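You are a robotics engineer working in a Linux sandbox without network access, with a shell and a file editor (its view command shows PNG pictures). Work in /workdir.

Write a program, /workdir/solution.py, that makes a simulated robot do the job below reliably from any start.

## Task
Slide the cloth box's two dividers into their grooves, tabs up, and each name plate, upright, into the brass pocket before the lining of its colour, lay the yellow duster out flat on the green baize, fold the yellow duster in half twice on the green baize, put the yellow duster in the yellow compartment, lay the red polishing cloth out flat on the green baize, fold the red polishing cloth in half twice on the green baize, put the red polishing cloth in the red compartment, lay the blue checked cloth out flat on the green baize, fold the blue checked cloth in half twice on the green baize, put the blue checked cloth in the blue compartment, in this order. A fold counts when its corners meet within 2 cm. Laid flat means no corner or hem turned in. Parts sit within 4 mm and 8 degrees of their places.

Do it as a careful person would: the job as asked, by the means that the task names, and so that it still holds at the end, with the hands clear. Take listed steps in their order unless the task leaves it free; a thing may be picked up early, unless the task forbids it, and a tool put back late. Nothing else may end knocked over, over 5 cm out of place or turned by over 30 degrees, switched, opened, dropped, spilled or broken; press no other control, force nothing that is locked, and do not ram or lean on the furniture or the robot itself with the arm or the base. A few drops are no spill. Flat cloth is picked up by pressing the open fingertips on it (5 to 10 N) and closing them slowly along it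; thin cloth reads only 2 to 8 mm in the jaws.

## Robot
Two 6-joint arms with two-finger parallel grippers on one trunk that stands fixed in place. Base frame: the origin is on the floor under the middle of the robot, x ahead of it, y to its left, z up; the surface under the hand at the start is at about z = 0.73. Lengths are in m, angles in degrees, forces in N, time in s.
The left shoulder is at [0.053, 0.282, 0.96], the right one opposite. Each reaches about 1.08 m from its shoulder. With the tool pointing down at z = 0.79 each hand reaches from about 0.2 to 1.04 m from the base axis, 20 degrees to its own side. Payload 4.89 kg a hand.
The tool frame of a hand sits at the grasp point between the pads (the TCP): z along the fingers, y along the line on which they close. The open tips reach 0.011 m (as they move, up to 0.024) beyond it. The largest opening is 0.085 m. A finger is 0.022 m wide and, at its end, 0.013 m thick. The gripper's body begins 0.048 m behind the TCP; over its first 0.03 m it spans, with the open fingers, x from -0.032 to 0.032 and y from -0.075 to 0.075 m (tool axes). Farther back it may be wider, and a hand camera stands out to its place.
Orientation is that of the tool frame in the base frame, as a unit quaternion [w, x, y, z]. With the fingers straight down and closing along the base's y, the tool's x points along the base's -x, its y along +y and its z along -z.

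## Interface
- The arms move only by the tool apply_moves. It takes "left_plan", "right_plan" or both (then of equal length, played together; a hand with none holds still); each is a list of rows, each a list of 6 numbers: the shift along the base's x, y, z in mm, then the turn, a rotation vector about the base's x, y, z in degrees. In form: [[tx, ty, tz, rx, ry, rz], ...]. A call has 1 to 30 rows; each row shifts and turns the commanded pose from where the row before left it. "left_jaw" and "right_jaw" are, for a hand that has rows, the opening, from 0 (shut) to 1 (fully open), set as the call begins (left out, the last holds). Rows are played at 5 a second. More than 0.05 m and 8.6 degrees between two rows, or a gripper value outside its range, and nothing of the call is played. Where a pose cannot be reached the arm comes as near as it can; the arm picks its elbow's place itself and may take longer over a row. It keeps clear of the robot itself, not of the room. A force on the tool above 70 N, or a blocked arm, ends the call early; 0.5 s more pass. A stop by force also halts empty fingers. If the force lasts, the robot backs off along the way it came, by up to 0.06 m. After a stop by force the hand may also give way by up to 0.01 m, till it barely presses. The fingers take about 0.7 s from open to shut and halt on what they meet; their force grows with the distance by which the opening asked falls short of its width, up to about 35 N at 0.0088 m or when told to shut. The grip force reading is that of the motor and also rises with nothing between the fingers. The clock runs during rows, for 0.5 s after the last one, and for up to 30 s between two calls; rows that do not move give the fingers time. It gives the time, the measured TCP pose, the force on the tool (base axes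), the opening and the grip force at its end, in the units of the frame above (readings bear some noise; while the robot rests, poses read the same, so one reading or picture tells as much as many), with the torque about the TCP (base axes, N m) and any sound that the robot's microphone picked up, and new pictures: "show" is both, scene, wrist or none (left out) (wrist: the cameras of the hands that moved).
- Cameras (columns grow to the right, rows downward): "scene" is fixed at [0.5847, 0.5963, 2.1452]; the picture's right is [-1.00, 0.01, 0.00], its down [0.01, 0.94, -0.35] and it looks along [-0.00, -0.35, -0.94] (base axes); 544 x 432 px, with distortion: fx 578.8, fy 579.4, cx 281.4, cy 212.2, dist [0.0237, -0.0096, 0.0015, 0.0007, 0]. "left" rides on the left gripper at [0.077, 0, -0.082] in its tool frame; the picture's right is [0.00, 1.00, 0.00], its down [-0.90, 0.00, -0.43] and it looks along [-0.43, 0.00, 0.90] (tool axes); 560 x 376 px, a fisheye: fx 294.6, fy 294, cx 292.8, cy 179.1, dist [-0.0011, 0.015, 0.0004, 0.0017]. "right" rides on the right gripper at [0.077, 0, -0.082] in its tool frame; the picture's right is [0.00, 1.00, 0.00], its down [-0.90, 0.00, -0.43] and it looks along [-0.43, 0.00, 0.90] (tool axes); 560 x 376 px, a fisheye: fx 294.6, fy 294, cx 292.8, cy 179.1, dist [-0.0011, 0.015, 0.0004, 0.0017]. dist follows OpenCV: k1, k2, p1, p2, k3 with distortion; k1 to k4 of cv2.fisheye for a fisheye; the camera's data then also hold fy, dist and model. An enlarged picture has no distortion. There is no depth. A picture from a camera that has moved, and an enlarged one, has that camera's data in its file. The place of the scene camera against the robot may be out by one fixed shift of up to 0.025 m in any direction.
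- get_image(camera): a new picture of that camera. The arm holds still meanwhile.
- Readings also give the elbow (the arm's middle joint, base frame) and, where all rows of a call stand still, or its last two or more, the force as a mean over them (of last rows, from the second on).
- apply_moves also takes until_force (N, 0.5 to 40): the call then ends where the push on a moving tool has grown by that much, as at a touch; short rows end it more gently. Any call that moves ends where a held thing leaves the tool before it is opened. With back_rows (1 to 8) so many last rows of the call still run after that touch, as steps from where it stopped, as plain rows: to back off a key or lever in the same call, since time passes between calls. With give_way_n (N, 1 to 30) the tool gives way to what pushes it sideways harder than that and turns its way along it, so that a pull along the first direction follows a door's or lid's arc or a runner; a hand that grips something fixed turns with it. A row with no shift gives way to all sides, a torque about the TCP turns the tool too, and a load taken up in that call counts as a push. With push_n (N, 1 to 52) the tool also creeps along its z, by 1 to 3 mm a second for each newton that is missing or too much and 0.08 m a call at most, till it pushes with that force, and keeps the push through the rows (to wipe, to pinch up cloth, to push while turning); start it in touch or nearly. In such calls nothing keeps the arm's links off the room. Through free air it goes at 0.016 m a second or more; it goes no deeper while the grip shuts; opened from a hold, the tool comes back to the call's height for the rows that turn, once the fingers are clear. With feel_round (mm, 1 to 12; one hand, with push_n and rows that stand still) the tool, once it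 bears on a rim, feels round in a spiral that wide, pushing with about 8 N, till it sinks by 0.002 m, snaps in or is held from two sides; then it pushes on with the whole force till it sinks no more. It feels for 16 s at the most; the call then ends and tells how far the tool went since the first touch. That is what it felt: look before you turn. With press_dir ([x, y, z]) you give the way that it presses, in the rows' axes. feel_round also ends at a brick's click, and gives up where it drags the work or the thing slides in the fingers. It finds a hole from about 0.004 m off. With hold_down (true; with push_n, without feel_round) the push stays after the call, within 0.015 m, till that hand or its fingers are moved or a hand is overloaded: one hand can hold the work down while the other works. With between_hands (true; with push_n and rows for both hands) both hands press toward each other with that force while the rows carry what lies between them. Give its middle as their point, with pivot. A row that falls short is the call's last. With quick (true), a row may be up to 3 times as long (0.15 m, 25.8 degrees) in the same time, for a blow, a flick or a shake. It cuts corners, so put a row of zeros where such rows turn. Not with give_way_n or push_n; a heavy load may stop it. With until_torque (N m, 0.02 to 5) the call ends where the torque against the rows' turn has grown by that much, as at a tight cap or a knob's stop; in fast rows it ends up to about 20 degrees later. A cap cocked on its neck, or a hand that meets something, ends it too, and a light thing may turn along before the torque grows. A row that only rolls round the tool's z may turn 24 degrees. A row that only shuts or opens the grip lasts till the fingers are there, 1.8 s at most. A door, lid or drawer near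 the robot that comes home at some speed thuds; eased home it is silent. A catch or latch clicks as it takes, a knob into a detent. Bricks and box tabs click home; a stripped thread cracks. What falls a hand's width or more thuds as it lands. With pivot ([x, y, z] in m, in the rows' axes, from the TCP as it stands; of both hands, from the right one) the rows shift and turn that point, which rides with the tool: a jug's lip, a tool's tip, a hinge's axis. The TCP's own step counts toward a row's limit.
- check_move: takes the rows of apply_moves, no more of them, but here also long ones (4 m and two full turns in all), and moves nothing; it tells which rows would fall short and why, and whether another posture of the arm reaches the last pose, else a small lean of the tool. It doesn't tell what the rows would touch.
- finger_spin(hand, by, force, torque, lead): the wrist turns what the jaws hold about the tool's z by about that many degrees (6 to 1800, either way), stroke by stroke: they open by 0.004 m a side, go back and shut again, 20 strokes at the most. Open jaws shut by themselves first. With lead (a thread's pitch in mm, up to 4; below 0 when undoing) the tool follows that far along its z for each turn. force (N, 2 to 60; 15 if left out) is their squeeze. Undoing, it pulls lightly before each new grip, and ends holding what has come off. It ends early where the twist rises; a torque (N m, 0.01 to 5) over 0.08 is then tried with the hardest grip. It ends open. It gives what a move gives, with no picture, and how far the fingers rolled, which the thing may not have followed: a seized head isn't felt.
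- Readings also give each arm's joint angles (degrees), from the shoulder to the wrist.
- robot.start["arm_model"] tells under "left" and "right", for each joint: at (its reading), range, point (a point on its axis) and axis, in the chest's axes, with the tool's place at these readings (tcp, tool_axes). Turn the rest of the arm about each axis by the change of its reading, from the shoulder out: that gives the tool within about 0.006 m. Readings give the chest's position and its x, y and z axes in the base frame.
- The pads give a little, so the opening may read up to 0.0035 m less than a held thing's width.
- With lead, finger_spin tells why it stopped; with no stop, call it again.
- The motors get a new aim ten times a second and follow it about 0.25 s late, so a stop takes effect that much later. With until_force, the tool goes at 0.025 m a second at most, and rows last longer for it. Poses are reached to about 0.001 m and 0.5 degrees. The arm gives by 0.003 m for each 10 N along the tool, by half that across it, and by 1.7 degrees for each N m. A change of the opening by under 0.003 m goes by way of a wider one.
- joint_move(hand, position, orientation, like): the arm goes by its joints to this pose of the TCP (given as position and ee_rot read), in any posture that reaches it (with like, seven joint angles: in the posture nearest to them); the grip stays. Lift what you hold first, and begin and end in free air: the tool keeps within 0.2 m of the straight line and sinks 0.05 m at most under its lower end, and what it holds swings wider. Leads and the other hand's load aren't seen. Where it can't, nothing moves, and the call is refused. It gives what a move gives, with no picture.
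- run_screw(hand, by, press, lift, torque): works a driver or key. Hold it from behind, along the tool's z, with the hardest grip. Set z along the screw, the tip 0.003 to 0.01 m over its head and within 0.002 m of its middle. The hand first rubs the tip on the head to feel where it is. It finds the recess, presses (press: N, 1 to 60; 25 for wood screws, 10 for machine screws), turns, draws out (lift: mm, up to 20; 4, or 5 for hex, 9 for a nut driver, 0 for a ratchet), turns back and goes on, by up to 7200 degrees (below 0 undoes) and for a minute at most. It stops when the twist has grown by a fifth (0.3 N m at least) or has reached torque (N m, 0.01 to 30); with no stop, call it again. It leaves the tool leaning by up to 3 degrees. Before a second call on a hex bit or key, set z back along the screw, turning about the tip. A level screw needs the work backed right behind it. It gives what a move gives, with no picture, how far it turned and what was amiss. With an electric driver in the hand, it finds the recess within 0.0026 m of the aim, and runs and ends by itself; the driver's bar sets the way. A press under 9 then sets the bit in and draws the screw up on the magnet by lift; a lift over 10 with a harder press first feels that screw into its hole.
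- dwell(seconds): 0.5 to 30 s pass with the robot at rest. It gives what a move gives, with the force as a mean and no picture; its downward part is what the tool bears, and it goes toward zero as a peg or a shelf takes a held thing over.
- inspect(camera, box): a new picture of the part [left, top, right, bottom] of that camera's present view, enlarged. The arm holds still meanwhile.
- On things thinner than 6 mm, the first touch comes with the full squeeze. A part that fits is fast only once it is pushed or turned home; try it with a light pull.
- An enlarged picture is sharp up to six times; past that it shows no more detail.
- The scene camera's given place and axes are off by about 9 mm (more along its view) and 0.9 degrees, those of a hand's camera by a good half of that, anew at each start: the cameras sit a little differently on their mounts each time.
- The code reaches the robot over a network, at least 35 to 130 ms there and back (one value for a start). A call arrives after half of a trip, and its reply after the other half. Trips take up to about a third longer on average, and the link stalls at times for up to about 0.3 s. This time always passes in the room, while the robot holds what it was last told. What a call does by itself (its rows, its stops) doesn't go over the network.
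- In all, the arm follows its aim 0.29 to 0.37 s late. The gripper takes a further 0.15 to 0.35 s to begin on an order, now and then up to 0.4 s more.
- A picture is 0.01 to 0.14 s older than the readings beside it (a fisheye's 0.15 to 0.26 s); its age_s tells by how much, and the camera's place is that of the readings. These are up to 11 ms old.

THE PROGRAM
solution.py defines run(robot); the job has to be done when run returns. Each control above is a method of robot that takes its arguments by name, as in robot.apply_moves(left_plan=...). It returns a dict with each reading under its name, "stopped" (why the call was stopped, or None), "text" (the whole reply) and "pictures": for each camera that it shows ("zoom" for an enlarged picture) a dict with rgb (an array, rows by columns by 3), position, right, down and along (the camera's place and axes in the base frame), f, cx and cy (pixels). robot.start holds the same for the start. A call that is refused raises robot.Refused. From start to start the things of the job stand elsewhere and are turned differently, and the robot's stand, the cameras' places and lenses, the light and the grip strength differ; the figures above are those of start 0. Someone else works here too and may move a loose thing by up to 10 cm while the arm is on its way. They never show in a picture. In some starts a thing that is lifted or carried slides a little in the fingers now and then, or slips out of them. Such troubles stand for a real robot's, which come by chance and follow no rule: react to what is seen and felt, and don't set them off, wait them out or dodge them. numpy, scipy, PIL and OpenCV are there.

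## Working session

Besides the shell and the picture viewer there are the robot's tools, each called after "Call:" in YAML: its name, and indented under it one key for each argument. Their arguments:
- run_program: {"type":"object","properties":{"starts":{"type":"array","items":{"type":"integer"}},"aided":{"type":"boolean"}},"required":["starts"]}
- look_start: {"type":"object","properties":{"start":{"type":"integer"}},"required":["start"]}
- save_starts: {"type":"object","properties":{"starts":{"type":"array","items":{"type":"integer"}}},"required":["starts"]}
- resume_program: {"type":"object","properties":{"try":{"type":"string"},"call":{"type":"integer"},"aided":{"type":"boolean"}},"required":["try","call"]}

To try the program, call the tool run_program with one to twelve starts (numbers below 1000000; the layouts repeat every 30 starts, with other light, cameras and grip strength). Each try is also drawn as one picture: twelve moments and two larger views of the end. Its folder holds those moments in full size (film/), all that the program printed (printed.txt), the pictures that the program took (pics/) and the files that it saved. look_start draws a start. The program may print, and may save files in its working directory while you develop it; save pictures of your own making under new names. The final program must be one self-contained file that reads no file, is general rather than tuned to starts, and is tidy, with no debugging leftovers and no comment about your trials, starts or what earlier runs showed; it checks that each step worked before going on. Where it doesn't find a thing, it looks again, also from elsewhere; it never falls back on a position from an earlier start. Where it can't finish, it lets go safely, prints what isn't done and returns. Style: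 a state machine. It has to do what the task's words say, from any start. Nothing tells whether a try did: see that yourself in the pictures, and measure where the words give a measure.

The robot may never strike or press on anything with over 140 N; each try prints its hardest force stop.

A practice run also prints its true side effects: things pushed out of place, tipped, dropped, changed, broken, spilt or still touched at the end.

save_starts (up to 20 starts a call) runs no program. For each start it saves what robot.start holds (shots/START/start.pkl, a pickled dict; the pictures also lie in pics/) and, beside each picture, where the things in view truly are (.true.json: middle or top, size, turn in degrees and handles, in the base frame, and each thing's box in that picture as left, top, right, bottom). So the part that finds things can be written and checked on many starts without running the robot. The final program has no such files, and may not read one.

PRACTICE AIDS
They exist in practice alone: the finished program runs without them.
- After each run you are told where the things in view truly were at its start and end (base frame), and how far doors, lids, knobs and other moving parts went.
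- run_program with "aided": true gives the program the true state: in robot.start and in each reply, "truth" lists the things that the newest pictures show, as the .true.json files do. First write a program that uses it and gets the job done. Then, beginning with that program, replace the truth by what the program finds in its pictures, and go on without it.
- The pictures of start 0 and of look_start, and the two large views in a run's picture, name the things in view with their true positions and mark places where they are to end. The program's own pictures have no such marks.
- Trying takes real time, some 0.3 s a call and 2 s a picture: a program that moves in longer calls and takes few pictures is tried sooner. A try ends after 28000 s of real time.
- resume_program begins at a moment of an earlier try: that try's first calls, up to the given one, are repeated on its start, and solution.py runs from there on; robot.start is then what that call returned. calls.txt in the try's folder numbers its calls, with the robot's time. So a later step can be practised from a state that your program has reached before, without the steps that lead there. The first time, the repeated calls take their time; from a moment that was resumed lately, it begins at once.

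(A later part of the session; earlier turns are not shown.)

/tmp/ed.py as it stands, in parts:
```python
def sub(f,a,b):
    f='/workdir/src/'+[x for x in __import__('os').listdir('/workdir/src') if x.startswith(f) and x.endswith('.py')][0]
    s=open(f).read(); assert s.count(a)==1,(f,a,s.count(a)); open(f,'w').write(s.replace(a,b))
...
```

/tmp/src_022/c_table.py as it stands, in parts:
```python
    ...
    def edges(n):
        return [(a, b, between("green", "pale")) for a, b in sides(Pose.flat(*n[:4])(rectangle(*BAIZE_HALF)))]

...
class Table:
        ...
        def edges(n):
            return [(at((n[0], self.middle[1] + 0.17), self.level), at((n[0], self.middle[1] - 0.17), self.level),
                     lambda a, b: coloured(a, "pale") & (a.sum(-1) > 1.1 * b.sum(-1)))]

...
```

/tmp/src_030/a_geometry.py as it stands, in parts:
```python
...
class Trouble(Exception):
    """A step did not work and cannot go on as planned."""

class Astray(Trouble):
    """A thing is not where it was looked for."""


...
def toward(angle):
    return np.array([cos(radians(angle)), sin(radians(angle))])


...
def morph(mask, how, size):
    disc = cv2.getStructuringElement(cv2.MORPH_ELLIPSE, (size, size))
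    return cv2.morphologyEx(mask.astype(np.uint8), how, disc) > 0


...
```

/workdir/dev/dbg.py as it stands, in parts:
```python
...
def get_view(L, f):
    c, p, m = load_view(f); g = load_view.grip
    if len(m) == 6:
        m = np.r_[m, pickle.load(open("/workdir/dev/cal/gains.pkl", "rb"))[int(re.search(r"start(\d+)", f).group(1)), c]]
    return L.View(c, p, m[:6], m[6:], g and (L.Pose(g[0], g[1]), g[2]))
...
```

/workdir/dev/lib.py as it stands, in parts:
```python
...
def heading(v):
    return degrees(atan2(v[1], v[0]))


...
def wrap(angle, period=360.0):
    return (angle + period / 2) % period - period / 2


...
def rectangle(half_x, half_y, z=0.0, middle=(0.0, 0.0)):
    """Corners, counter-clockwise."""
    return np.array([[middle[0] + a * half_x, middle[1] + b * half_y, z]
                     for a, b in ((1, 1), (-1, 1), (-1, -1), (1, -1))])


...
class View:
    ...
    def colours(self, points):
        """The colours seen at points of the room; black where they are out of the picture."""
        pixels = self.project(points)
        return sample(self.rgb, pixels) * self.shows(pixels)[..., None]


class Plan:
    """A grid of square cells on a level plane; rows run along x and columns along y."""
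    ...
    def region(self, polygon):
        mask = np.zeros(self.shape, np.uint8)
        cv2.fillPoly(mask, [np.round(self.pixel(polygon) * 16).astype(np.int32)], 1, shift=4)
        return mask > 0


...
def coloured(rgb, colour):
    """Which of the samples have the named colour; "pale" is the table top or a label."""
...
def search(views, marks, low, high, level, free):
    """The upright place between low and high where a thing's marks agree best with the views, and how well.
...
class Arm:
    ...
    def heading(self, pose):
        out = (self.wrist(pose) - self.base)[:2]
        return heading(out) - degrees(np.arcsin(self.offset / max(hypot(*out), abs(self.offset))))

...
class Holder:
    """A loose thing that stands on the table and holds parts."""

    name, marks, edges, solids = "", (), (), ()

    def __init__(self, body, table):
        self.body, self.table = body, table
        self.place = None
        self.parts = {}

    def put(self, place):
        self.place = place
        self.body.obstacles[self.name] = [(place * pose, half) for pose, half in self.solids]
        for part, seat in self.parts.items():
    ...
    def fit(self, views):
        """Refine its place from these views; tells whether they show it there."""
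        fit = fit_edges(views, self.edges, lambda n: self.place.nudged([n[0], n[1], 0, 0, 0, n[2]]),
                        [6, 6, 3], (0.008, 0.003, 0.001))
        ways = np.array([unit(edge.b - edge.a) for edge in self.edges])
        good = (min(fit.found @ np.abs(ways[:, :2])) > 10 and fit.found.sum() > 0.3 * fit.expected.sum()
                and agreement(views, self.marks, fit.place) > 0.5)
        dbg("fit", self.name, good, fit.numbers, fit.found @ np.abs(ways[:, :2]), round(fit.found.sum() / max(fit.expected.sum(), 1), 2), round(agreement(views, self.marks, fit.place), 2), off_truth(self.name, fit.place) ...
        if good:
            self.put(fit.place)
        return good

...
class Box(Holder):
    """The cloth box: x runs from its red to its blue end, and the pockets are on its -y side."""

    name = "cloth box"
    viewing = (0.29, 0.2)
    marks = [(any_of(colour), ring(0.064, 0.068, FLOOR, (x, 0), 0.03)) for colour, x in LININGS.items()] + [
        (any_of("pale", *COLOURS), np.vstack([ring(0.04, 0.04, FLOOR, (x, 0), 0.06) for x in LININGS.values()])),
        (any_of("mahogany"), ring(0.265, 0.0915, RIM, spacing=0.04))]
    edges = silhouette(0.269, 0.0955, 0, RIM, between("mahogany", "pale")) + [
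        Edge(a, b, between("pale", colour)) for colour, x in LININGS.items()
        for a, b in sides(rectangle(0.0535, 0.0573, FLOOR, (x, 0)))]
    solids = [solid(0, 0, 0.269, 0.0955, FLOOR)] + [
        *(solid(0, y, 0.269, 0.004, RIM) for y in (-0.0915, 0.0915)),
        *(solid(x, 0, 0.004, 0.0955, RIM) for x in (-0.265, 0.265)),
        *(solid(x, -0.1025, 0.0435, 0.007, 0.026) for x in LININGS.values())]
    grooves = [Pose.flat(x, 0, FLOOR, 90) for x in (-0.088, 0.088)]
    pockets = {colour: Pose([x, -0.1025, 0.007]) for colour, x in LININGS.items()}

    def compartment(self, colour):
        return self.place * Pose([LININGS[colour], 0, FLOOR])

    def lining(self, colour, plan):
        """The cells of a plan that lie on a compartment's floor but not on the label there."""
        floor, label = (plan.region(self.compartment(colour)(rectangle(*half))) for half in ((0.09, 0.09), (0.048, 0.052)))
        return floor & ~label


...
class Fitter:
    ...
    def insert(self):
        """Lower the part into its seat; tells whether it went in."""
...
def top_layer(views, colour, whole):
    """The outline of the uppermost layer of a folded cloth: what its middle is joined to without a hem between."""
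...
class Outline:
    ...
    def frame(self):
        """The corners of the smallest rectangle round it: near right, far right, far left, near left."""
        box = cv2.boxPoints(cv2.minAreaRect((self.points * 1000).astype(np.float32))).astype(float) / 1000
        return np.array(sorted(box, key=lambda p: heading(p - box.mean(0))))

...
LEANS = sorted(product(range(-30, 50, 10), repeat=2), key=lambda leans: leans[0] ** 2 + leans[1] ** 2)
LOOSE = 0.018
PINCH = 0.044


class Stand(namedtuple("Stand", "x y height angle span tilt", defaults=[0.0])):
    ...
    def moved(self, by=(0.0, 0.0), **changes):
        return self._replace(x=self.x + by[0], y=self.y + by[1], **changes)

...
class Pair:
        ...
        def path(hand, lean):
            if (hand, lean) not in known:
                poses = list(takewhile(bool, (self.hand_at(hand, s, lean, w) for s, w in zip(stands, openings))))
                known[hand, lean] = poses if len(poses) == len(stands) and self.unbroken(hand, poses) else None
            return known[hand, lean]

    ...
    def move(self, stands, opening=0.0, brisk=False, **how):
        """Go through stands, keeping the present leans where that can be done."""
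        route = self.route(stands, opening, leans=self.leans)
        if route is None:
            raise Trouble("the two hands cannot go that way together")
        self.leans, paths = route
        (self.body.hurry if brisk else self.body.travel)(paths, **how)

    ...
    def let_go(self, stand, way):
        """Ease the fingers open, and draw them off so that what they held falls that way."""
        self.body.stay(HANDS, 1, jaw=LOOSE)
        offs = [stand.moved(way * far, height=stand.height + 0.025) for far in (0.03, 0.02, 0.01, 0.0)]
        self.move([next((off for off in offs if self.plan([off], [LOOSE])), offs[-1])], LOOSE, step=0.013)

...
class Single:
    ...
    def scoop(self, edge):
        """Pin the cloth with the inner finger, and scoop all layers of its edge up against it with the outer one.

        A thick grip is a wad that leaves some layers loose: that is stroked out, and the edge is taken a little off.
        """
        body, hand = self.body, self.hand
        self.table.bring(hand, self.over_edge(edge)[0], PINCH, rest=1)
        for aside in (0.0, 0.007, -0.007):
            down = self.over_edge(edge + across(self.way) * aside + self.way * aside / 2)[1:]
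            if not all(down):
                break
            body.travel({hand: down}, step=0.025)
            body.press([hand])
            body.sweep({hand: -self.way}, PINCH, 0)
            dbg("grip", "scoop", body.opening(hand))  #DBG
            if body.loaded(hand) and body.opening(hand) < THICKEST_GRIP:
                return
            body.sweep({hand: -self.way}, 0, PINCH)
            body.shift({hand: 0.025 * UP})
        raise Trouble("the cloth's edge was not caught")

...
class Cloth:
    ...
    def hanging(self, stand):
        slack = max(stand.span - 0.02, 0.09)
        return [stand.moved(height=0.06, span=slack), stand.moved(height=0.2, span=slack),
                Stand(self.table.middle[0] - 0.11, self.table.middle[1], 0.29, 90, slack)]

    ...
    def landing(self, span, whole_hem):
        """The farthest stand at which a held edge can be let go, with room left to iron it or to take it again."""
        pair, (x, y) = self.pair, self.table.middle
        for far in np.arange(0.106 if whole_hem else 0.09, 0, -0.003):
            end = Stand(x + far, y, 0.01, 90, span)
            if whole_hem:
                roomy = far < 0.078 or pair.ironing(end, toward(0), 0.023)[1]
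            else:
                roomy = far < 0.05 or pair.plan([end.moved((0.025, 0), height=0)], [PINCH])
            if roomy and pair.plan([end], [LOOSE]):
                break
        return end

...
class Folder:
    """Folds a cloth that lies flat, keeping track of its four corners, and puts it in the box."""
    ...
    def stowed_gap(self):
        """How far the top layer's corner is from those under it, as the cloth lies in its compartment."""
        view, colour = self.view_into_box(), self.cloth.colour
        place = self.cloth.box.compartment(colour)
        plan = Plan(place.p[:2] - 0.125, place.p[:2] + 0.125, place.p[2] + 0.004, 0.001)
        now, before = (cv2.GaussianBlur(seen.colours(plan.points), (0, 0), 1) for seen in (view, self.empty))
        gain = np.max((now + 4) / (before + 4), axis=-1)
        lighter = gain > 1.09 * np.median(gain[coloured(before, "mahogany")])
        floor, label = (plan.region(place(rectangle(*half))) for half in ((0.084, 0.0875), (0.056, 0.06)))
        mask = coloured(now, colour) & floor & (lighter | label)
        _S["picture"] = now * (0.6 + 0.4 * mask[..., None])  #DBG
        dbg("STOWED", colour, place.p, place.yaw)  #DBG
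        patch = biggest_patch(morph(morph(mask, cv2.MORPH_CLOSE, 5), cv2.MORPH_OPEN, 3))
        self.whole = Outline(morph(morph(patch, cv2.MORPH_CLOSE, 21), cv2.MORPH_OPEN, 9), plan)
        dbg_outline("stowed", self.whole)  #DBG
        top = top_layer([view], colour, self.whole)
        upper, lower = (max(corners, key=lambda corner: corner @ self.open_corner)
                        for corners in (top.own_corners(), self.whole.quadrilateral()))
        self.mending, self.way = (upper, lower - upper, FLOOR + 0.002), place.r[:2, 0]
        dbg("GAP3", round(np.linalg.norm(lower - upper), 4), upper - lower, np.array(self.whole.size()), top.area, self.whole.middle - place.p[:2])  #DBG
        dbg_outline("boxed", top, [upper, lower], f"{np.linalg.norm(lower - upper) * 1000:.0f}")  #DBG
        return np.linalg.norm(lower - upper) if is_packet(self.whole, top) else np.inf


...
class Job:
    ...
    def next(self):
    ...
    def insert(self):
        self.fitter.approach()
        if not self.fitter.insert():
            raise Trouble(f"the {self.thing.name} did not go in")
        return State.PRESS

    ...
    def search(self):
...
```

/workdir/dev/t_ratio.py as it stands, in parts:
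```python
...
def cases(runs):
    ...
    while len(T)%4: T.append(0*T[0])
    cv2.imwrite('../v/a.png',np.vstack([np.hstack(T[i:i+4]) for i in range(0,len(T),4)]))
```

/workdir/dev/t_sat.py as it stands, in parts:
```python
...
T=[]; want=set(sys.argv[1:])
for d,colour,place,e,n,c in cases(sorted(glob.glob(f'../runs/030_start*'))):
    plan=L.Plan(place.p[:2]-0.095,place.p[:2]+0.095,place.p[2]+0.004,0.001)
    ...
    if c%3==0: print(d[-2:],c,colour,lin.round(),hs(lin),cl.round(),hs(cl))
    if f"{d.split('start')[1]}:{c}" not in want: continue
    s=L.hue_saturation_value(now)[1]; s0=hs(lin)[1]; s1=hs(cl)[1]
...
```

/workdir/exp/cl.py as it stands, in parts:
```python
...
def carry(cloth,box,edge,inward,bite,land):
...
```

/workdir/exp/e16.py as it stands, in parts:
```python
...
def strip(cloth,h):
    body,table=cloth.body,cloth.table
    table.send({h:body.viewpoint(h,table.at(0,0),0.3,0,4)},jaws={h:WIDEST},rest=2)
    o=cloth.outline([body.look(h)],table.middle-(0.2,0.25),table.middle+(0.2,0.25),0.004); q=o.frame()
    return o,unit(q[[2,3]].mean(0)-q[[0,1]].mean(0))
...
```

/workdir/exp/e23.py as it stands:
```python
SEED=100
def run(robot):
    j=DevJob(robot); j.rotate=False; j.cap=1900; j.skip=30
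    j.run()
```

View /workdir/v/a.png

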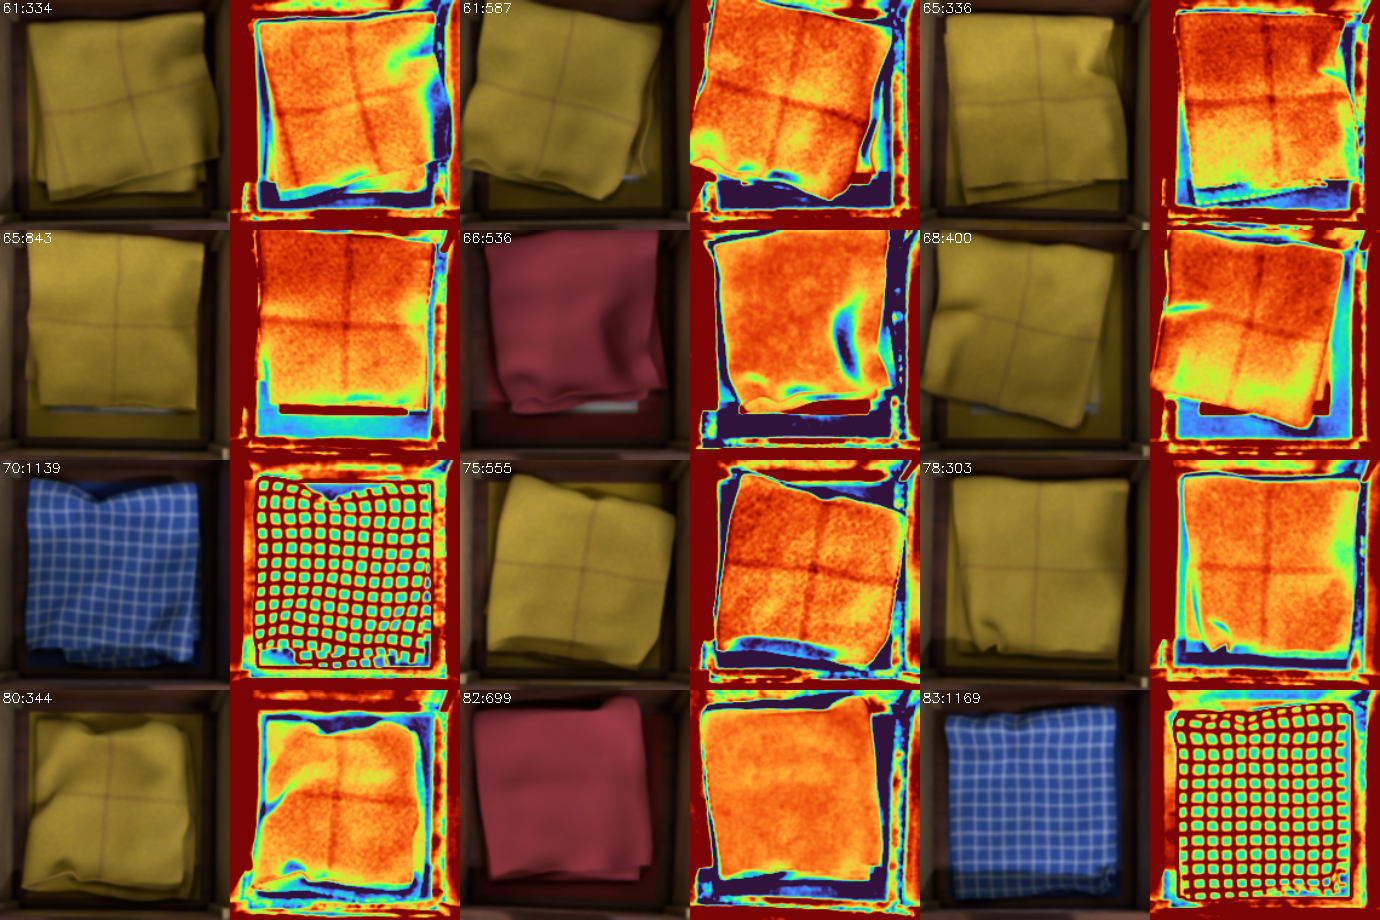

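```bash
cd /workdir/dev && cat > t_sat2.py <<'E'
from t_ratio import *
T=[]; want=set(sys.argv[1:])
CH={'yellow':(0,2),'red':(0,1),'blue':(2,0)}
for d,colour,place,e,n,c in cases(sorted(glob.glob(f'../runs/030_start*'))):
    if f"{d.split('start')[1]}:{c}" not in want: continue
    plan=L.Plan(place.p[:2]-0.095,place.p[:2]+0.095,place.p[2]+0.004,0.001)
    now,before=(cv2.GaussianBlur(get_view(L,f).colours(plan.points),(0,0),1) for f in (n,e))
    ring=plan.region(place(L.rectangle(0.066,0.072)))&~plan.region(place(L.rectangle(0.06,0.064)))
    inner=plan.region(place(L.rectangle(0.052,0.056)))&L.coloured(now,colour)
    im=np.full((300,340,3),255,np.uint8); s,w=CH[colour]
    for X,col in ((now[ring],(0,160,0)),(now[inner],(0,0,255)),(before[ring],(255,0,0))):
        for p in X[::2]: cv2.circle(im,(int(p[s]*1.7),299-int(p[w]*3.5)),0,col,-1)
    cv2.putText(im,d.split('start')[1]+f':{c} {colour}',(2,12),0,0.45,(0,0,0),1); cv2.rectangle(im,(0,0),(339,299),(0,0,0)); T.append(im)
while len(T)%4: T.append(0*T[0])
cv2.imwrite('../v/a.png',np.vstack([np.hstack(T[i:i+4]) for i in range(0,len(T),4)]))
E
python3 t_sat2.py 65:843 65:336 83:1169 68:400 61:587 78:303 61:334 82:699 80:344 66:536 70:1139 75:555
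```

```text
(no output)
```

View /workdir/v/a.png

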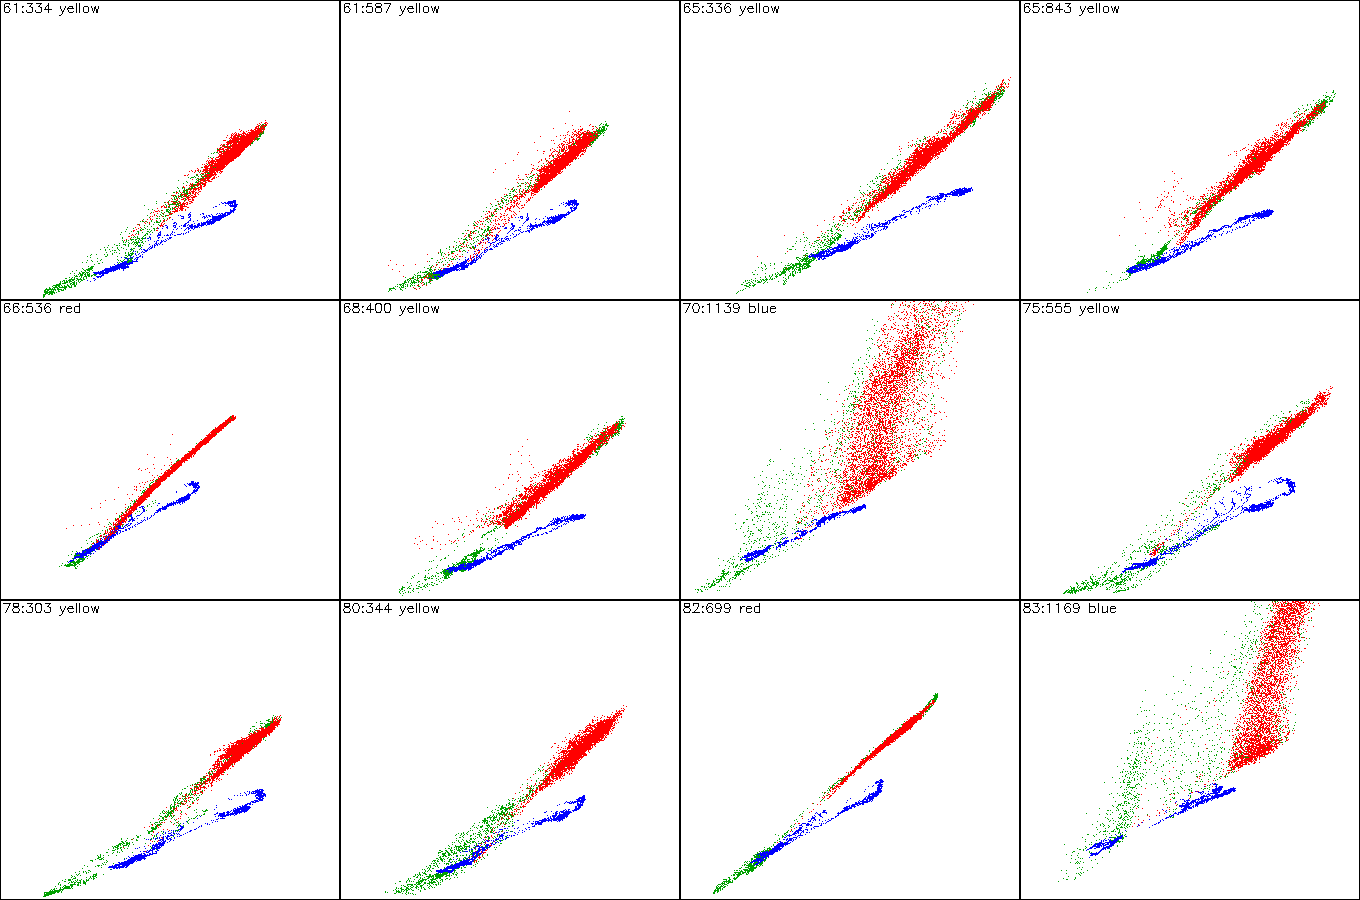

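```bash
cd /workdir/dev && cat > t_land.py <<'E'
from t_ratio import *
import types
seen=set()
for d,colour,place,e,n,c in cases(sorted(g for r in sys.argv[1:] for g in glob.glob(f'../runs/{r}_start*'))):
    if e in seen: continue
    seen.add(e)
    f=L.Folder.__new__(L.Folder); f.cloth=types.SimpleNamespace(colour=colour,box=types.SimpleNamespace(compartment=lambda c:place))
    f.empty=get_view(L,e); v=get_view(L,n); f.view_into_box=lambda:v
    for l in open(d+'/log.txt'):
        m=re.match(r'\[c(\d+) ',l)
        if not m or int(m.group(1))>=c: continue
        if ' carry ' in l: carry=l.split(' carry ')[1].strip(); f.open_corner=np.array(re.search(r'\[([^\[]*)\]$',carry).group(1).split(),float)
        if ' grip ' in l: w=float(l.split()[-1])*1000
        if 'GAP2' in l: g2=float(l.split()[4])*1000
        if 'mv' in l and 'until_force' in l: stop='STOP' if 'topped' in l else ''
    g=f.stowed_gap(); top=L.top_layer([v],colour,f.whole); fr=top.frame()
    rot=L.wrap(L.heading(fr[1]-fr[0])-place.yaw,90); mid=(fr.mean(0)-place.p[:2])*1000
    a=carry.split(); sw=re.search(r'array\(\[([^\]]*)\]\), ([-\d.e]+)',carry)
    print(d.split('start')[1],c,colour[0],a[0][0],a[1],'cost',round(float(a[2])),'swing',np.round(np.array(sw.group(1).split(','),float))[:2],'yaw',round(float(sw.group(2))),'oc',np.sign(f.open_corner[1]),f'w{w:.1f} g2={g2:.0f} rot {rot:.0f} mid',mid.round(),f'gap {g*1000:.0f}',(f.mending[1]*1000).round(),stop)
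E
python3 t_land.py 030 029
```

```text
11 180 b r 90 cost 15 swing [  0. -16.] yaw -89 oc -1.0 w3.7 g2=11 rot 4 mid [14. 10.] gap 27 [-26.   9.] 
11 431 y l 90 cost 12 swing [  0. -16.] yaw -89 oc -1.0 w5.3 g2=9 rot 5 mid [13. -1.] gap 2 [-1.  1.] 
16 211 y r -90 cost 4 swing [ 0. -0.] yaw 88 oc 1.0 w3.7 g2=11 rot 4 mid [12. -8.] gap 7 [-5.  4.] 
17 123 r r 90 cost 25 swing [ -0. -24.] yaw -90 oc -1.0 w3.1 g2=13 rot 0 mid [14.  6.] gap 7 [ 1. -7.] 
2 137 b r 90 cost 19 swing [  1. -16.] yaw -87 oc -1.0 w3.8 g2=8 rot 0 mid [3. 1.] gap 16 [-16.   4.] 
2 338 y r 90 cost 16 swing [  1. -16.] yaw -87 oc -1.0 w3.3 g2=5 rot 6 mid [ 7. -1.] gap 4 [-4. -2.] 
26 151 r r 90 cost 19 swing [ -1. -16.] yaw -93 oc -1.0 w3.1 g2=6 rot 2 mid [5. 3.] gap 3 [ 3. -1.] 
26 325 b r 90 cost 6 swing [-0. -8.] yaw -92 oc -1.0 w2.2 g2=12 rot -0 mid [ 2. -1.] gap inf [-22.   4.] 
27 156 y r 90 cost 16 swing [  1. -16.] yaw -87 oc -1.0 w4.0 g2=6 rot 1 mid [10. 11.] gap 9 [-7.  5.] 
28 289 r l 90 cost -3 swing [ 0. -0.] yaw -84 oc -1.0 w3.2 g2=14 rot 6 mid [-1.  6.] gap 10 [  0. -10.] 
4 161 b r -90 cost 14 swing [ -0. -16.] yaw 89 oc 1.0 w3.8 g2=6 rot -9 mid [10.  7.] gap 5 [4. 3.] 
4 347 y r -90 cost 21 swing [ -0. -24.] yaw 89 oc 1.0 w4.0 g2=9 rot 1 mid [ 15. -10.] gap 1 [-1.  0.] 
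61 334 y r 90 cost 24 swing [  0. -24.] yaw -89 oc -1.0 w3.6 g2=11 rot 5 mid [ 11. -11.] gap 21 [-21.  -4.] 
61 587 y r 90 cost 24 swing [  0. -24.] yaw -89 oc -1.0 w6.4 g2=11 rot -12 mid [14. 15.] gap 28 [  6. -27.] 
65 336 y r -90 cost 13 swing [ -0. -16.] yaw 88 oc 1.0 w3.9 g2=9 rot 3 mid [14. -2.] gap 13 [-13.  -3.] 
65 843 y r -90 cost 21 swing [ -0. -24.] yaw 89 oc 1.0 w6.0 g2=11 rot 1 mid [18. -1.] gap inf [-10.  -7.] 
66 395 y l 90 cost 20 swing [ -0. -24.] yaw -90 oc -1.0 w5.9 g2=6 rot 9 mid [9. 1.] gap 4 [-1. -4.] 
66 536 r l 90 cost 21 swing [ -0. -24.] yaw -90 oc -1.0 w3.5 g2=6 rot 0 mid [25.  0.] gap 20 [-20.   4.] 
66 713 r l 90 cost 21 swing [ -0. -24.] yaw -90 oc -1.0 w4.4 g2=12 rot -5 mid [17.  6.] gap 4 [-3. -3.] 
68 400 y r -90 cost 13 swing [ -0. -16.] yaw 90 oc 1.0 w4.4 g2=14 rot -6 mid [13. 13.] gap 28 [-18.  22.] 
68 591 y r -90 cost 13 swing [ -0. -16.] yaw 90 oc 1.0 w6.1 g2=7 rot 10 mid [13. -7.] gap 4 [-3.  1.] 
68 840 y r -90 cost 21 swing [  0. -24.] yaw 90 oc 1.0 w3.5 g2=9 rot 2 mid [ 11. -13.] gap 9 [-3.  9.] 
68 1019 y r -90 cost 21 swing [  0. -24.] yaw 90 oc 1.0 w4.6 g2=11 rot -0 mid [ 5. -5.] gap 4 [3. 2.] 
70 378 y r -90 cost 21 swing [  0. -24.] yaw 90 oc 1.0 w3.5 g2=11 rot -0 mid [9. 5.] gap 3 [1. 3.] 
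70 538 r l -90 cost 24 swing [ -0. -24.] yaw 90 oc 1.0 w3.2 g2=9 rot 0 mid [17. -3.] gap inf [-15.  80.] 
70 702 r l -90 cost 24 swing [ -0. -24.] yaw 90 oc 1.0 w4.7 g2=9 rot 2 mid [11. -3.] gap 2 [-1.  1.] 
70 1139 b r -90 cost 22 swing [ -0. -24.] yaw 90 oc 1.0 w2.7 g2=9 rot -1 mid [4. 1.] gap 6 [-4. -5.] 
73 930 y r 90 cost 16 swing [  0. -16.] yaw -88 oc -1.0 w3.5 g2=6 rot -1 mid [6. 7.] gap 3 [-2.  3.] 
74 429 y r 90 cost 16 swing [ -0. -16.] yaw -91 oc -1.0 w3.4 g2=11 rot -7 mid [ 9. 13.] gap 11 [  1. -11.] 
75 555 y l 90 cost 20 swing [ -0. -24.] yaw -91 oc -1.0 w3.4 g2=8 rot -6 mid [ 1. -6.] gap 12 [-12.   2.] 
78 303 y r -90 cost 14 swing [ -0. -16.] yaw 89 oc 1.0 w4.1 g2=10 rot 1 mid [ 6. -5.] gap 46 [-30.  35.] 
78 478 y r 90 cost 17 swing [ -0. -16.] yaw -91 oc -1.0 w4.2 g2=12 rot 1 mid [9. 4.] gap 10 [ -2. -10.] 
78 623 r l 90 cost 22 swing [ -0. -24.] yaw -91 oc -1.0 w3.3 g2=9 rot 1 mid [15.  8.] gap 8 [-4. -7.] 
78 1005 b r 90 cost 23 swing [ -0. -24.] yaw -91 oc -1.0 w4.0 g2=8 rot 1 mid [ 10. -13.] gap 2 [2. 1.] 
80 344 y r 90 cost 17 swing [ -0. -16.] yaw -91 oc -1.0 w3.6 g2=7 rot 0 mid [-2.  0.] gap 18 [-16.  -8.] 
80 526 r l 90 cost 14 swing [ -0. -16.] yaw -91 oc -1.0 w4.5 g2=15 rot 1 mid [15.  4.] gap 1 [-1.  1.] 
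80 1094 b r -90 cost 15 swing [ -0. -16.] yaw 88 oc 1.0 w3.3 g2=10 rot -1 mid [14. -3.] gap 8 [1. 8.] 
82 566 y l 90 cost 12 swing [ -1. -16.] yaw -92 oc -1.0 w4.5 g2=7 rot 1 mid [13.  5.] gap 10 [-9.  5.] 
82 699 r l 90 cost 21 swing [ -1. -24.] yaw -92 oc -1.0 w6.2 g2=10 rot 6 mid [8. 9.] gap 16 [-12.  11.] 
83 346 y l 90 cost 12 swing [ -1. -16.] yaw -92 oc -1.0 w3.8 g2=11 rot 2 mid [0. 2.] gap 11 [-10.  -3.] 
83 675 r l 90 cost 13 swing [ -1. -16.] yaw -92 oc -1.0 w4.2 g2=12 rot -1 mid [10.  5.] gap 6 [-6.  1.] 
83 1169 b r 90 cost 23 swing [ -0. -24.] yaw -90 oc -1.0 w3.2 g2=17 rot 1 mid [2. 1.] gap 21 [-17. -12.] 
```

```bash
cd /workdir && cat dev/boxmove.py | head -20; show(){ awk -v a=$2 -v b=$3 '{c=substr($1,3)+0} c>=a&&c<=b' runs/030_start$1/log.txt | grep -v "check \|look" | sed 's/ T\[[^]]*\]//g; s/ err[lr]\[[^]]*\]//g' | cut -c1-190; }; show 73 1067 1087; show 66 214 233 | head -24
```

```text
import sys,re,glob,numpy as np
for d in sorted(glob.glob(f'/workdir/runs/{sys.argv[1]}_start*')):
    L=open(d+'/log.txt').read().split('\n'); last=None; since=[]; out=[]
    for l in L:
        m=re.search(r"\[c(\d+).*fit cloth box True \[(.*?)\]",l)
        if m:
            n=np.array(m.group(2).split(),float)
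            if np.hypot(*n[:2])>3.5 and last: out.append(f"c{last}-{m.group(1)} {np.round(n[:2]).astype(int)} {'/'.join(since)}")
            last=m.group(1); since=[]
        elif 'fit cloth box False' in l: since.append('lost')
        elif '] hold ' in l: since.append(l.split()[4])
        elif 'STATE' in l and l.split()[4] not in('SPREAD','NEXT'): since.append(l.split()[4])
        elif 'GAP' in l: since.append('gap')
    print(d.split('start')[1],'; '.join(out))
[c1067 t1687 r4619] fit cloth box True [ 0.1068  0.1159 -0.011 ] [180.  68.] 0.6 0.8 ('off', [1.2, 0.6, 0.2], 0.4, 0)
[c1067 t1687 r4620] open? 0.072 [0.2684 0.2705 0.2785 0.2661] [0.0033 0.0055 0.     0.0188] 0.0144 [ 0.0285 -0.0087]
[c1067 t1687 r4621] hold hem [ 0.5933 -0.1053  0.      3.4155  0.2364  0.    ] False
[c1068 t1690 r4623]   mv  L7 [ 0.7119 -0.0982  0.8419] F[0.0, 0.0, 0.5] w44.2 R7 [ 0.4749 -0.1132  0.8424] F[-0.2, 0.1, 1.4] w44.6 {'quick': True} 
[c1069 t1692 r4626]   mv  L4 [ 0.7119 -0.0979  0.7541] F[1.3, 0.0, -0.7] w44.2 R4 [ 0.475  -0.1117  0.7535] F[-0.7, -0.4, 5.9] w44.7  
[c1070 t1693 r4630]   mv  L2 [ 0.712  -0.0986  0.7536] F[-0.89, 0.22, 5.53] w44.7 R2 [ 0.4751 -0.1114  0.7533] F[-0.67, -0.54, 6.89] w44.7 {'push_n': 7} 
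[c1071 t1695 r4640]   mv  L2 [ 0.7129 -0.0965  0.7563] F[0.66, 4.01, 8.24] w6.2 R2 [ 0.4757 -0.111   0.7557] F[-0.89, 2.2, 7.93] w2.6 {'push_n': 7} 
[c1072 t1698 r4656]   mv  L5 [ 0.701  -0.1003  0.9505] F[0.4, 0.4, -0.3] w2.7 R5 [ 0.4839 -0.1127  0.9509] F[-0.8, -0.2, -1.2] w1.6  
[c1073 t1701 r4683]   mv  L14 [0.508  0.0991 1.043 ] F[-0.7, 0.13, -0.43] w2.7 R14 [ 0.5084 -0.1176  1.0459] F[0.29, -0.02, -0.01] w2.7  
[c1074 t1703 r4694]   mv  L20 [0.5077 0.1144 1.0442] F[0.4, -1.0, 0.5] w2.7 R20 [ 0.5082 -0.1326  1.046 ] F[0.5, 0.6, -0.3] w2.7 {'until_force': 2} ["stopped in row 5 (left hand): the force 
[c1074 t1703 r4694] taut 0.23640882428960358 0.2410002794339009
[c1075 t1706 r4715]   mv  L14 [0.7235 0.1116 0.7649] F[-0.2, -0.9, 0.4] w2.7 R14 [ 0.7248 -0.1303  0.7639] F[0.0, -0.3, -0.1] w2.7  
[c1076 t1708 r4722]   mv  L1 [0.7233 0.1116 0.7647] F[0.11, -0.07, 0.09] w17.7 R1 [ 0.7247 -0.1305  0.7638] F[0.05, 0.04, 0.23] w18.2  
[c1077 t1709 r4727]   mv  L4 [0.7548 0.1113 0.7897] F[-0.1, 0.2, -0.3] w17.7 R4 [ 0.753  -0.1306  0.7896] F[-1.8, -0.4, 0.6] w17.6  
[c1078 t1711 r4732]   mv  L2 [0.7092 0.1098 0.7888] F[0.2, 0.3, -0.4] w0.1 R2 [ 0.7111 -0.1303  0.7903] F[0.6, 0.5, 0.0] w0.0  
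[c1079 t1712 r4735]   mv  L3 [0.7101 0.1116 0.7558] F[-0.8, -0.3, 3.7] w0.1 R3 [ 0.709  -0.1293  0.7559] F[-0.4, 0.7, 2.7] w0.0  
[c1080 t1713 r4739]   mv  L2 [0.71   0.1115 0.7557] F[-1.66, 0.21, 5.76] w0.1 R2 [ 0.709  -0.1293  0.7558] F[-0.61, -0.38, 5.19] w0.0 {'push_n': 7} 
[c1081 t1715 r4749]   mv  L2 [0.7165 0.1114 0.7559] F[-0.2, 0.2, 7.8] w10.9 R2 [ 0.715  -0.129   0.7559] F[0.6, 0.7, 7.2] w10.8 {'push_n': 7} 
[c1082 t1717 r4767]   mv  L2 [0.7222 0.1114 0.7559] F[-0.9, 0.7, 5.5] w22.3 R2 [ 0.7203 -0.1288  0.7556] F[-2.1, 0.2, 7.6] w23.6 {'push_n': 7} 
[c1083 t1718 r4777]   mv  L2 [0.7266 0.1117 0.7551] F[-4.4, 1.8, 7.8] w34.2 R2 [ 0.7265 -0.1287  0.7551] F[0.4, -1.2, 6.8] w34.1 {'push_n': 7} 
[c1084 t1720 r4780]   mv  L1 [0.7272 0.1116 0.7932] F[-0.3, -0.6, 0.4] w34.2 R1 [ 0.7259 -0.1297  0.7934] F[-0.3, -0.9, -0.3] w34.1  
[c1084 t1720 r4780] STATE SPREAD red polishing cloth
[c1085 t1722 r4783]   mv  L6 [0.6176 0.0842 1.0242] F[-1.08, 0.01, 0.66] w85.3 R6 [ 0.6184 -0.1034  1.0243] F[-1.07, 0.08, 0.65] w85.3 {'quick': True} 
[c1087 t1722 r4788] fit cloth box True [ -0.0484 -10.5469   1.1905] [193.  76.] 0.65 0.81 ('off', [0.7, 1.2, 0.2], -0.4, 0)
[c1087 t1722 r4789] open? 0.0694 [0.2602 0.2611 0.2725 0.2592] [0.0094 0.0013 0.0062 0.    ] 0.0088 [-0.0022 -0.0416]
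[c1087 t1722 r4790] hold hem [  0.6298   0.1149   0.     177.6448   0.2377   0.    ] False
[c214 t320 r447] fit cloth box True [-0.7955 -0.2232  0.1586] [189.  88.] 0.68 0.77 ('off', [0.7, 2.3, 0.3], -0.1, 0)
[c214 t320 r448] open? 0.0438 [0.1787 0.2688 0.2326 0.1779] [0.0176 0.004  0.     0.0112] 0.0167 [-0.0245 -0.0329]
[c214 t320 r448] hold leg [ 0.517   0.0107  0.     27.8712  0.2179  0.    ] False
[c215 t324 r450]   mv  L7 [0.6134 0.0623 0.8412] F[-0.6, 0.4, -0.2] w44.6 R7 [ 0.4207 -0.0385  0.8431] F[0.3, 0.6, -0.3] w43.8 {'quick': True} 
[c216 t325 r452]   mv  L4 [0.6135 0.0621 0.7538] F[-0.5, -0.3, 4.7] w44.6 R4 [ 0.4208 -0.0405  0.7537] F[-2.1, -0.5, 5.7] w44.0  
[c217 t327 r457]   mv  L2 [0.6144 0.0608 0.7564] F[0.48, -2.23, 6.97] w4.6 R2 [ 0.4214 -0.0408  0.756 ] F[0.84, -1.3, 7.47] w2.6 {'push_n': 7} 
[c218 t329 r464]   mv  L5 [0.6033 0.0584 0.952 ] F[-0.3, 0.7, -0.3] w3.8 R5 [ 0.4295 -0.0364  0.9519] F[0.6, -1.0, -0.2] w2.6  
[c219 t332 r472]   mv  L11 [0.4072 0.039  1.0435] F[-0.16, 0.1, -0.45] w3.5 R11 [ 0.4067 -0.1581  1.044 ] F[-0.3, -0.16, -0.17] w2.6  
[c220 t333 r477]   mv  L20 [0.4065 0.0559 1.0442] F[-0.1, -1.4, -0.6] w2.1 R20 [ 0.4069 -0.1747  1.0445] F[-0.4, 2.0, -0.6] w2.6 {'until_force': 2} ["stopped in row 6 (left hand): the force 
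[c220 t333 r477] taut 0.21786049678946054 0.22449728482790396
[c221 t337 r489]   mv  L14 [0.6241 0.0536 0.7663] F[-2.3, -0.9, 6.7] w2.6 R14 [ 0.6236 -0.1712  0.7636] F[0.2, -0.1, 0.2] w2.6  
[c222 t339 r494]   mv  L1 [0.6242 0.0541 0.7673] F[-0.44, -0.17, 0.66] w18.3 R1 [ 0.6237 -0.1712  0.764 ] F[-0.05, 0.15, -0.07] w18.5  
[c223 t340 r497]   mv  L4 [0.6531 0.0514 0.7871] F[-0.3, 1.1, 0.0] w18.3 R4 [ 0.6524 -0.1723  0.7902] F[-2.4, 0.3, -1.0] w18.1  
[c224 t342 r501]   mv  L5 [0.6094 0.0613 0.7915] F[-0.3, 0.3, 0.2] w0.0 R5 [ 0.6107 -0.1849  0.7914] F[0.5, -0.8, 0.3] w0.3  
[c225 t343 r505]   mv  L3 [0.6096 0.0602 0.7579] F[1.0, -0.1, -0.5] w0.0 R3 [ 0.6091 -0.1833  0.7588] F[-2.2, 0.4, 5.3] w0.3  
[c226 t344 r507]   mv  L2 [0.6094 0.0604 0.7564] F[-1.32, 2.05, 5.02] w0.0 R2 [ 0.609  -0.183   0.7587] F[-1.91, -1.45, 6.79] w0.3 {'push_n': 7} 
[c227 t346 r512]   mv  L2 [0.6159 0.0595 0.7567] F[-1.4, 1.1, 7.6] w10.8 R2 [ 0.6148 -0.1829  0.7587] F[-0.7, 0.7, 5.5] w10.8 {'push_n': 7} 
[c228 t348 r517]   mv  L2 [0.6214 0.0596 0.7565] F[-0.6, -0.5, 4.8] w22.9 R2 [ 0.6204 -0.1827  0.758 ] F[0.5, -0.4, 6.6] w22.7 {'push_n': 7} 
[c229 t349 r520]   mv  L2 [0.6272 0.0592 0.7557] F[-1.0, -0.2, 4.2] w33.5 R2 [ 0.6264 -0.1823  0.7576] F[0.0, -0.6, 6.2] w33.7 {'push_n': 7} 
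[c230 t350 r522]   mv  L1 [0.6271 0.0607 0.7939] F[-0.5, -0.7, -0.1] w33.5 R1 [ 0.6261 -0.1824  0.7948] F[0.5, 0.8, -0.3] w33.7  
[c230 t350 r522] STATE SPREAD yellow duster
[c231 t352 r524]   mv  L7 [0.5159 0.035  1.0263] F[-1.12, 0.12, 0.93] w85.0 R7 [ 0.5179 -0.1563  1.024 ] F[-1.23, -0.01, 0.44] w84.6 {'quick': True} 
[c233 t352 r528] fit cloth box True [0.3932 7.6027 0.0471] [214.  84.] 0.73 0.77 ('off', [0.3, 1.9, 0.3], -0.0, 0)
[c233 t352 r529] open? 0.0596 [0.2461 0.234  0.2211 0.2696] [0.0014 0.0018 0.     0.0028] 0.0223 [-0.0213 -0.0136]
```

```bash
cd /workdir && grep "open?\|hold " runs/030_start74/log.txt | tail -32 | cut -c1-150
```

```text
[c846 t1364 r3766] open? 0.0519 [0.1807 0.2786 0.2066 0.2675] [0.     0.0032 0.004  0.0024] 0.0113 [-0.0049 -0.0242]
[c846 t1364 r3768] hold hem [ 0.5245 -0.1813  0.     93.2662  0.2431  0.    ] False
[c866 t1396 r3896] open? 0.0707 [0.2737 0.2584 0.2706 0.2713] [0.0249 0.     0.0034 0.006 ] 0.0174 [-0.0058 -0.0205]
[c866 t1396 r3898] hold hem [  0.5657  -0.0252   0.     175.3245   0.237    0.    ] False
[c886 t1430 r4013] open? 0.07 [0.261  0.2644 0.2593 0.268 ] [0.0006 0.0042 0.     0.0239] 0.017 [-0.0143 -0.0364]
[c886 t1430 r4016] hold hem [ 0.5663 -0.282   0.      3.3534  0.2391  0.    ] False
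[c906 t1465 r4144] open? 0.0703 [0.2698 0.268  0.2708 0.2694] [0.0248 0.0011 0.0082 0.    ] 0.0177 [-0.0094 -0.0213]
[c906 t1465 r4145] hold hem [  0.5747  -0.0208   0.     176.7909   0.2392   0.    ] False
[c926 t1498 r4275] open? 0.0697 [0.262  0.2638 0.2633 0.2693] [0.0006 0.0073 0.001  0.0251] 0.0184 [-0.0173 -0.036 ]
[c926 t1498 r4276] hold hem [ 0.5675 -0.2735  0.      3.5791  0.2402  0.    ] False
[c945 t1532 r4419] open? 0.0708 [0.2705 0.2643 0.2731 0.2709] [0.0263 0.     0.0077 0.0025] 0.0181 [-0.0041 -0.0228]
[c945 t1532 r4420] hold hem [  0.5765  -0.0245   0.     176.2749   0.2382   0.    ] False
[c964 t1565 r4552] open? 0.07 [0.2701 0.2658 0.2646 0.2677] [0.     0.0096 0.0017 0.025 ] 0.0174 [-0.0159 -0.0342]
[c964 t1565 r4554] hold side [ 0.5638 -0.2744  0.      1.2778  0.2371  0.    ] False
[c984 t1604 r4707] open? 0.0717 [0.2755 0.2683 0.2751 0.2686] [0.0243 0.0008 0.0143 0.002 ] 0.0171 [ 0.0013 -0.0222]
[c984 t1604 r4708] hold hem [  0.581   -0.0246   0.     175.7012   0.2396   0.    ] False
[c1004 t1638 r4844] open? 0.0699 [0.2665 0.2685 0.2593 0.2663] [0.     0.011  0.0035 0.0224] 0.0162 [-0.0152 -0.038 ]
[c1004 t1638 r4846] hold side [ 0.6805 -0.1526  0.     91.3322  0.2261  0.    ] False
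[c1024 t1671 r4987] open? 0.0669 [0.266  0.2596 0.2501 0.271 ] [0.     0.0101 0.0024 0.0252] 0.0184 [-0.0088 -0.032 ]
[c1024 t1671 r4988] hold side [ 0.577  -0.2869  0.      3.2519  0.2324  0.    ] False
[c1044 t1706 r5102] open? 0.0676 [0.2752 0.2635 0.2605 0.2497] [0.0218 0.0017 0.0068 0.0014] 0.0161 [-0.0098 -0.0356]
[c1044 t1706 r5103] hold hem [  0.5794  -0.037    0.     175.901    0.2317   0.    ] False
[c1064 t1744 r5252] open? 0.0656 [0.269  0.2599 0.2499 0.2675] [0.     0.0159 0.0029 0.0225] 0.0156 [-0.0006 -0.0329]
[c1064 t1744 r5254] hold hem [ 0.579  -0.2882  0.      2.3942  0.2249  0.    ] False
[c1085 t1779 r5386] open? 0.0641 [0.2689 0.266  0.25   0.2489] [0.024  0.0007 0.0181 0.0009] 0.0174 [-0.0064 -0.0312]
[c1085 t1779 r5387] hold side [ 0.4654 -0.1303  0.     86.974   0.1953  0.    ] False
[c1097 t1804 r5620] open? 0.0691 [0.2695 0.2605 0.2518 0.264 ] [0.0025 0.0036 0.0107 0.0097] 0.0078 [ 0.0081 -0.042 ]
[c1097 t1804 r5621] hold hem [ 0.5428 -0.283   0.     -0.2568  0.2381  0.    ] False
[c1117 t1838 r5694] open? 0.0677 [0.2769 0.2732 0.2639 0.2497] [0.0128 0.0032 0.0067 0.0131] 0.0124 [-0.0106 -0.0378]
[c1117 t1838 r5695] hold side [ 0.5695 -0.2749  0.     -4.1321  0.2317  0.    ] False
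[c1137 t1874 r5788] open? 0.0682 [0.273  0.2572 0.2713 0.2584] [0.0058 0.0142 0.     0.0032] 0.0207 [-0.0045 -0.0419]
[c1137 t1874 r5788] hold hem [ 0.5703 -0.0409  0.      0.5282  0.2448  0.    ] False
```

```bash
cd /workdir && sed -n '74,104p' src/a_geometry.py | grep -A4 "def nudged"; grep "search cloth box\|] table " runs/030_start73/log.txt | head -2 | cut -c1-150; grep "fit cloth box True" runs/030_start73/log.txt | sed 's/.*True \[//; s/\].*//' | awk '{x+=$1;y+=$2;r+=$3; if ($1*$1+$2*$2>4) printf "%d: %.1f %.1f %.1f (sum %.1f %.1f %.1f)\n",NR,$1,$2,$3,x,y,r}'; ls runs/030_start73/film | head -20 | tr '\n' ' '
```

```text
    def nudged(self, six):
        """Shifted (mm) and turned (degrees) along and about its own axes."""
        return self * Pose(np.asarray(six[:3]) / 1000, turn(six[3:]))

    @property
[c23 t34 r45] table [ 0.6179 -0.0095] 0.7302197217336864 0.45141495897003786
[c29 t43 r58] search cloth box 0.72 [ 0.8874 -0.0975  0.7302] -87.99999999999999 ('off', [-0.6, 1.2, 0.2], 1.0, 0)
37: 0.2 2.4 -0.4 (sum 1.0 3.5 -1.1)
49: 0.0 3.4 0.3 (sum 0.8 6.3 -0.7)
60: -0.6 4.4 0.2 (sum 0.4 10.7 -0.4)
64: -0.0 -10.5 1.2 (sum 0.9 1.2 0.6)
00_0s.png 01_57s.png 02_105s.png 03_187s.png 04_291s.png 05_451s.png 06_651s.png 07_807s.png 08_995s.png 09_1294s.png 10_1595s.png 11_1903s.png 
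```

```bash
cd /workdir && cp -r src /tmp/src_031pre && cat > /tmp/p.py <<'E'
import sys; sys.path.insert(0,'/workdir/dev')
from ed import *
# box recognition
sub('d_','''    name, marks, edges, solids = "", (), (), ()
''','''    name, marks, edges, solids = "", (), (), ()
    least_shown = 0.3
''')
sub('d_','fit.found.sum() > 0.3 * fit.expected.sum()','fit.found.sum() > self.least_shown * fit.expected.sum()')
sub('d_','''    viewing = (0.29, 0.2)
''','''    viewing = (0.29, 0.2)
    # Cloths hide the labels, which make up most of its edges.
    least_shown = 0.15
''')
# missed scoops
sub('a_','''class Astray(Trouble):''','''class Missed(Trouble):
    """A hold failed, and left the thing as it was."""


class Astray(Trouble):''')
sub('f_','''raise Trouble("the cloth's edge was not caught")''','''raise Missed("the cloth's edge was not caught")''')
# margins near the box
sub('f_','''        self.move([next((off for off in offs if self.plan([off], [LOOSE])), offs[-1])], LOOSE, step=0.013)''',
'''        roomy = (off for off in offs if self.plan([stand.toward(off, 0.5), off], [LOOSE + SPARE] * 2))
        self.move([next(roomy, offs[-1])], LOOSE, step=0.013)''')
sub('f_','''LOOSE = 0.018
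''','''LOOSE = 0.018
SPARE = 0.008
''')
sub('g_','pair.plan([end], [LOOSE])','pair.plan([end], [LOOSE + SPARE / 2])')
sub('g_','stand.moved(height=0.06, span=slack), ','stand.moved(height=0.06), ')
# the mask in the box
sub('h_','''        lighter = gain > 1.09 * np.median(gain[coloured(before, "mahogany")])
''','''        wood = np.float32(coloured(before, "mahogany") & coloured(now, "mahogany"))
        light = cv2.GaussianBlur(gain * wood, (0, 0), 25) / (cv2.GaussianBlur(wood, (0, 0), 25) + 1e-9)
''')
sub('h_','(0.056, 0.06)))','(0.0525, 0.056)))')
sub('h_','& floor & (lighter | label)','& floor & ((gain > 1.09 * light) | label)')
sub('h_','morph(morph(mask, cv2.MORPH_CLOSE, 5), cv2.MORPH_OPEN, 3)','morph(morph(mask, cv2.MORPH_OPEN, 3), cv2.MORPH_CLOSE, 7)')
E
python3 /tmp/p.py && sed -n 18,32p src/a_geometry.py && python3 build.py exp/dj.py exp/e23.py && cd dev && python3 t_boxed2.py 65:843 65:336 83:1169 68:400 61:587 78:303 61:334 82:699 80:344 66:536 74:429 75:555
```

```text
class Trouble(Exception):
    """A step did not work and cannot go on as planned."""


class Missed(Trouble):
    """A hold failed, and left the thing as it was."""


class Astray(Trouble):
    """A thing is not where it was looked for."""


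# ---------------------------------------------------------------- geometry
```

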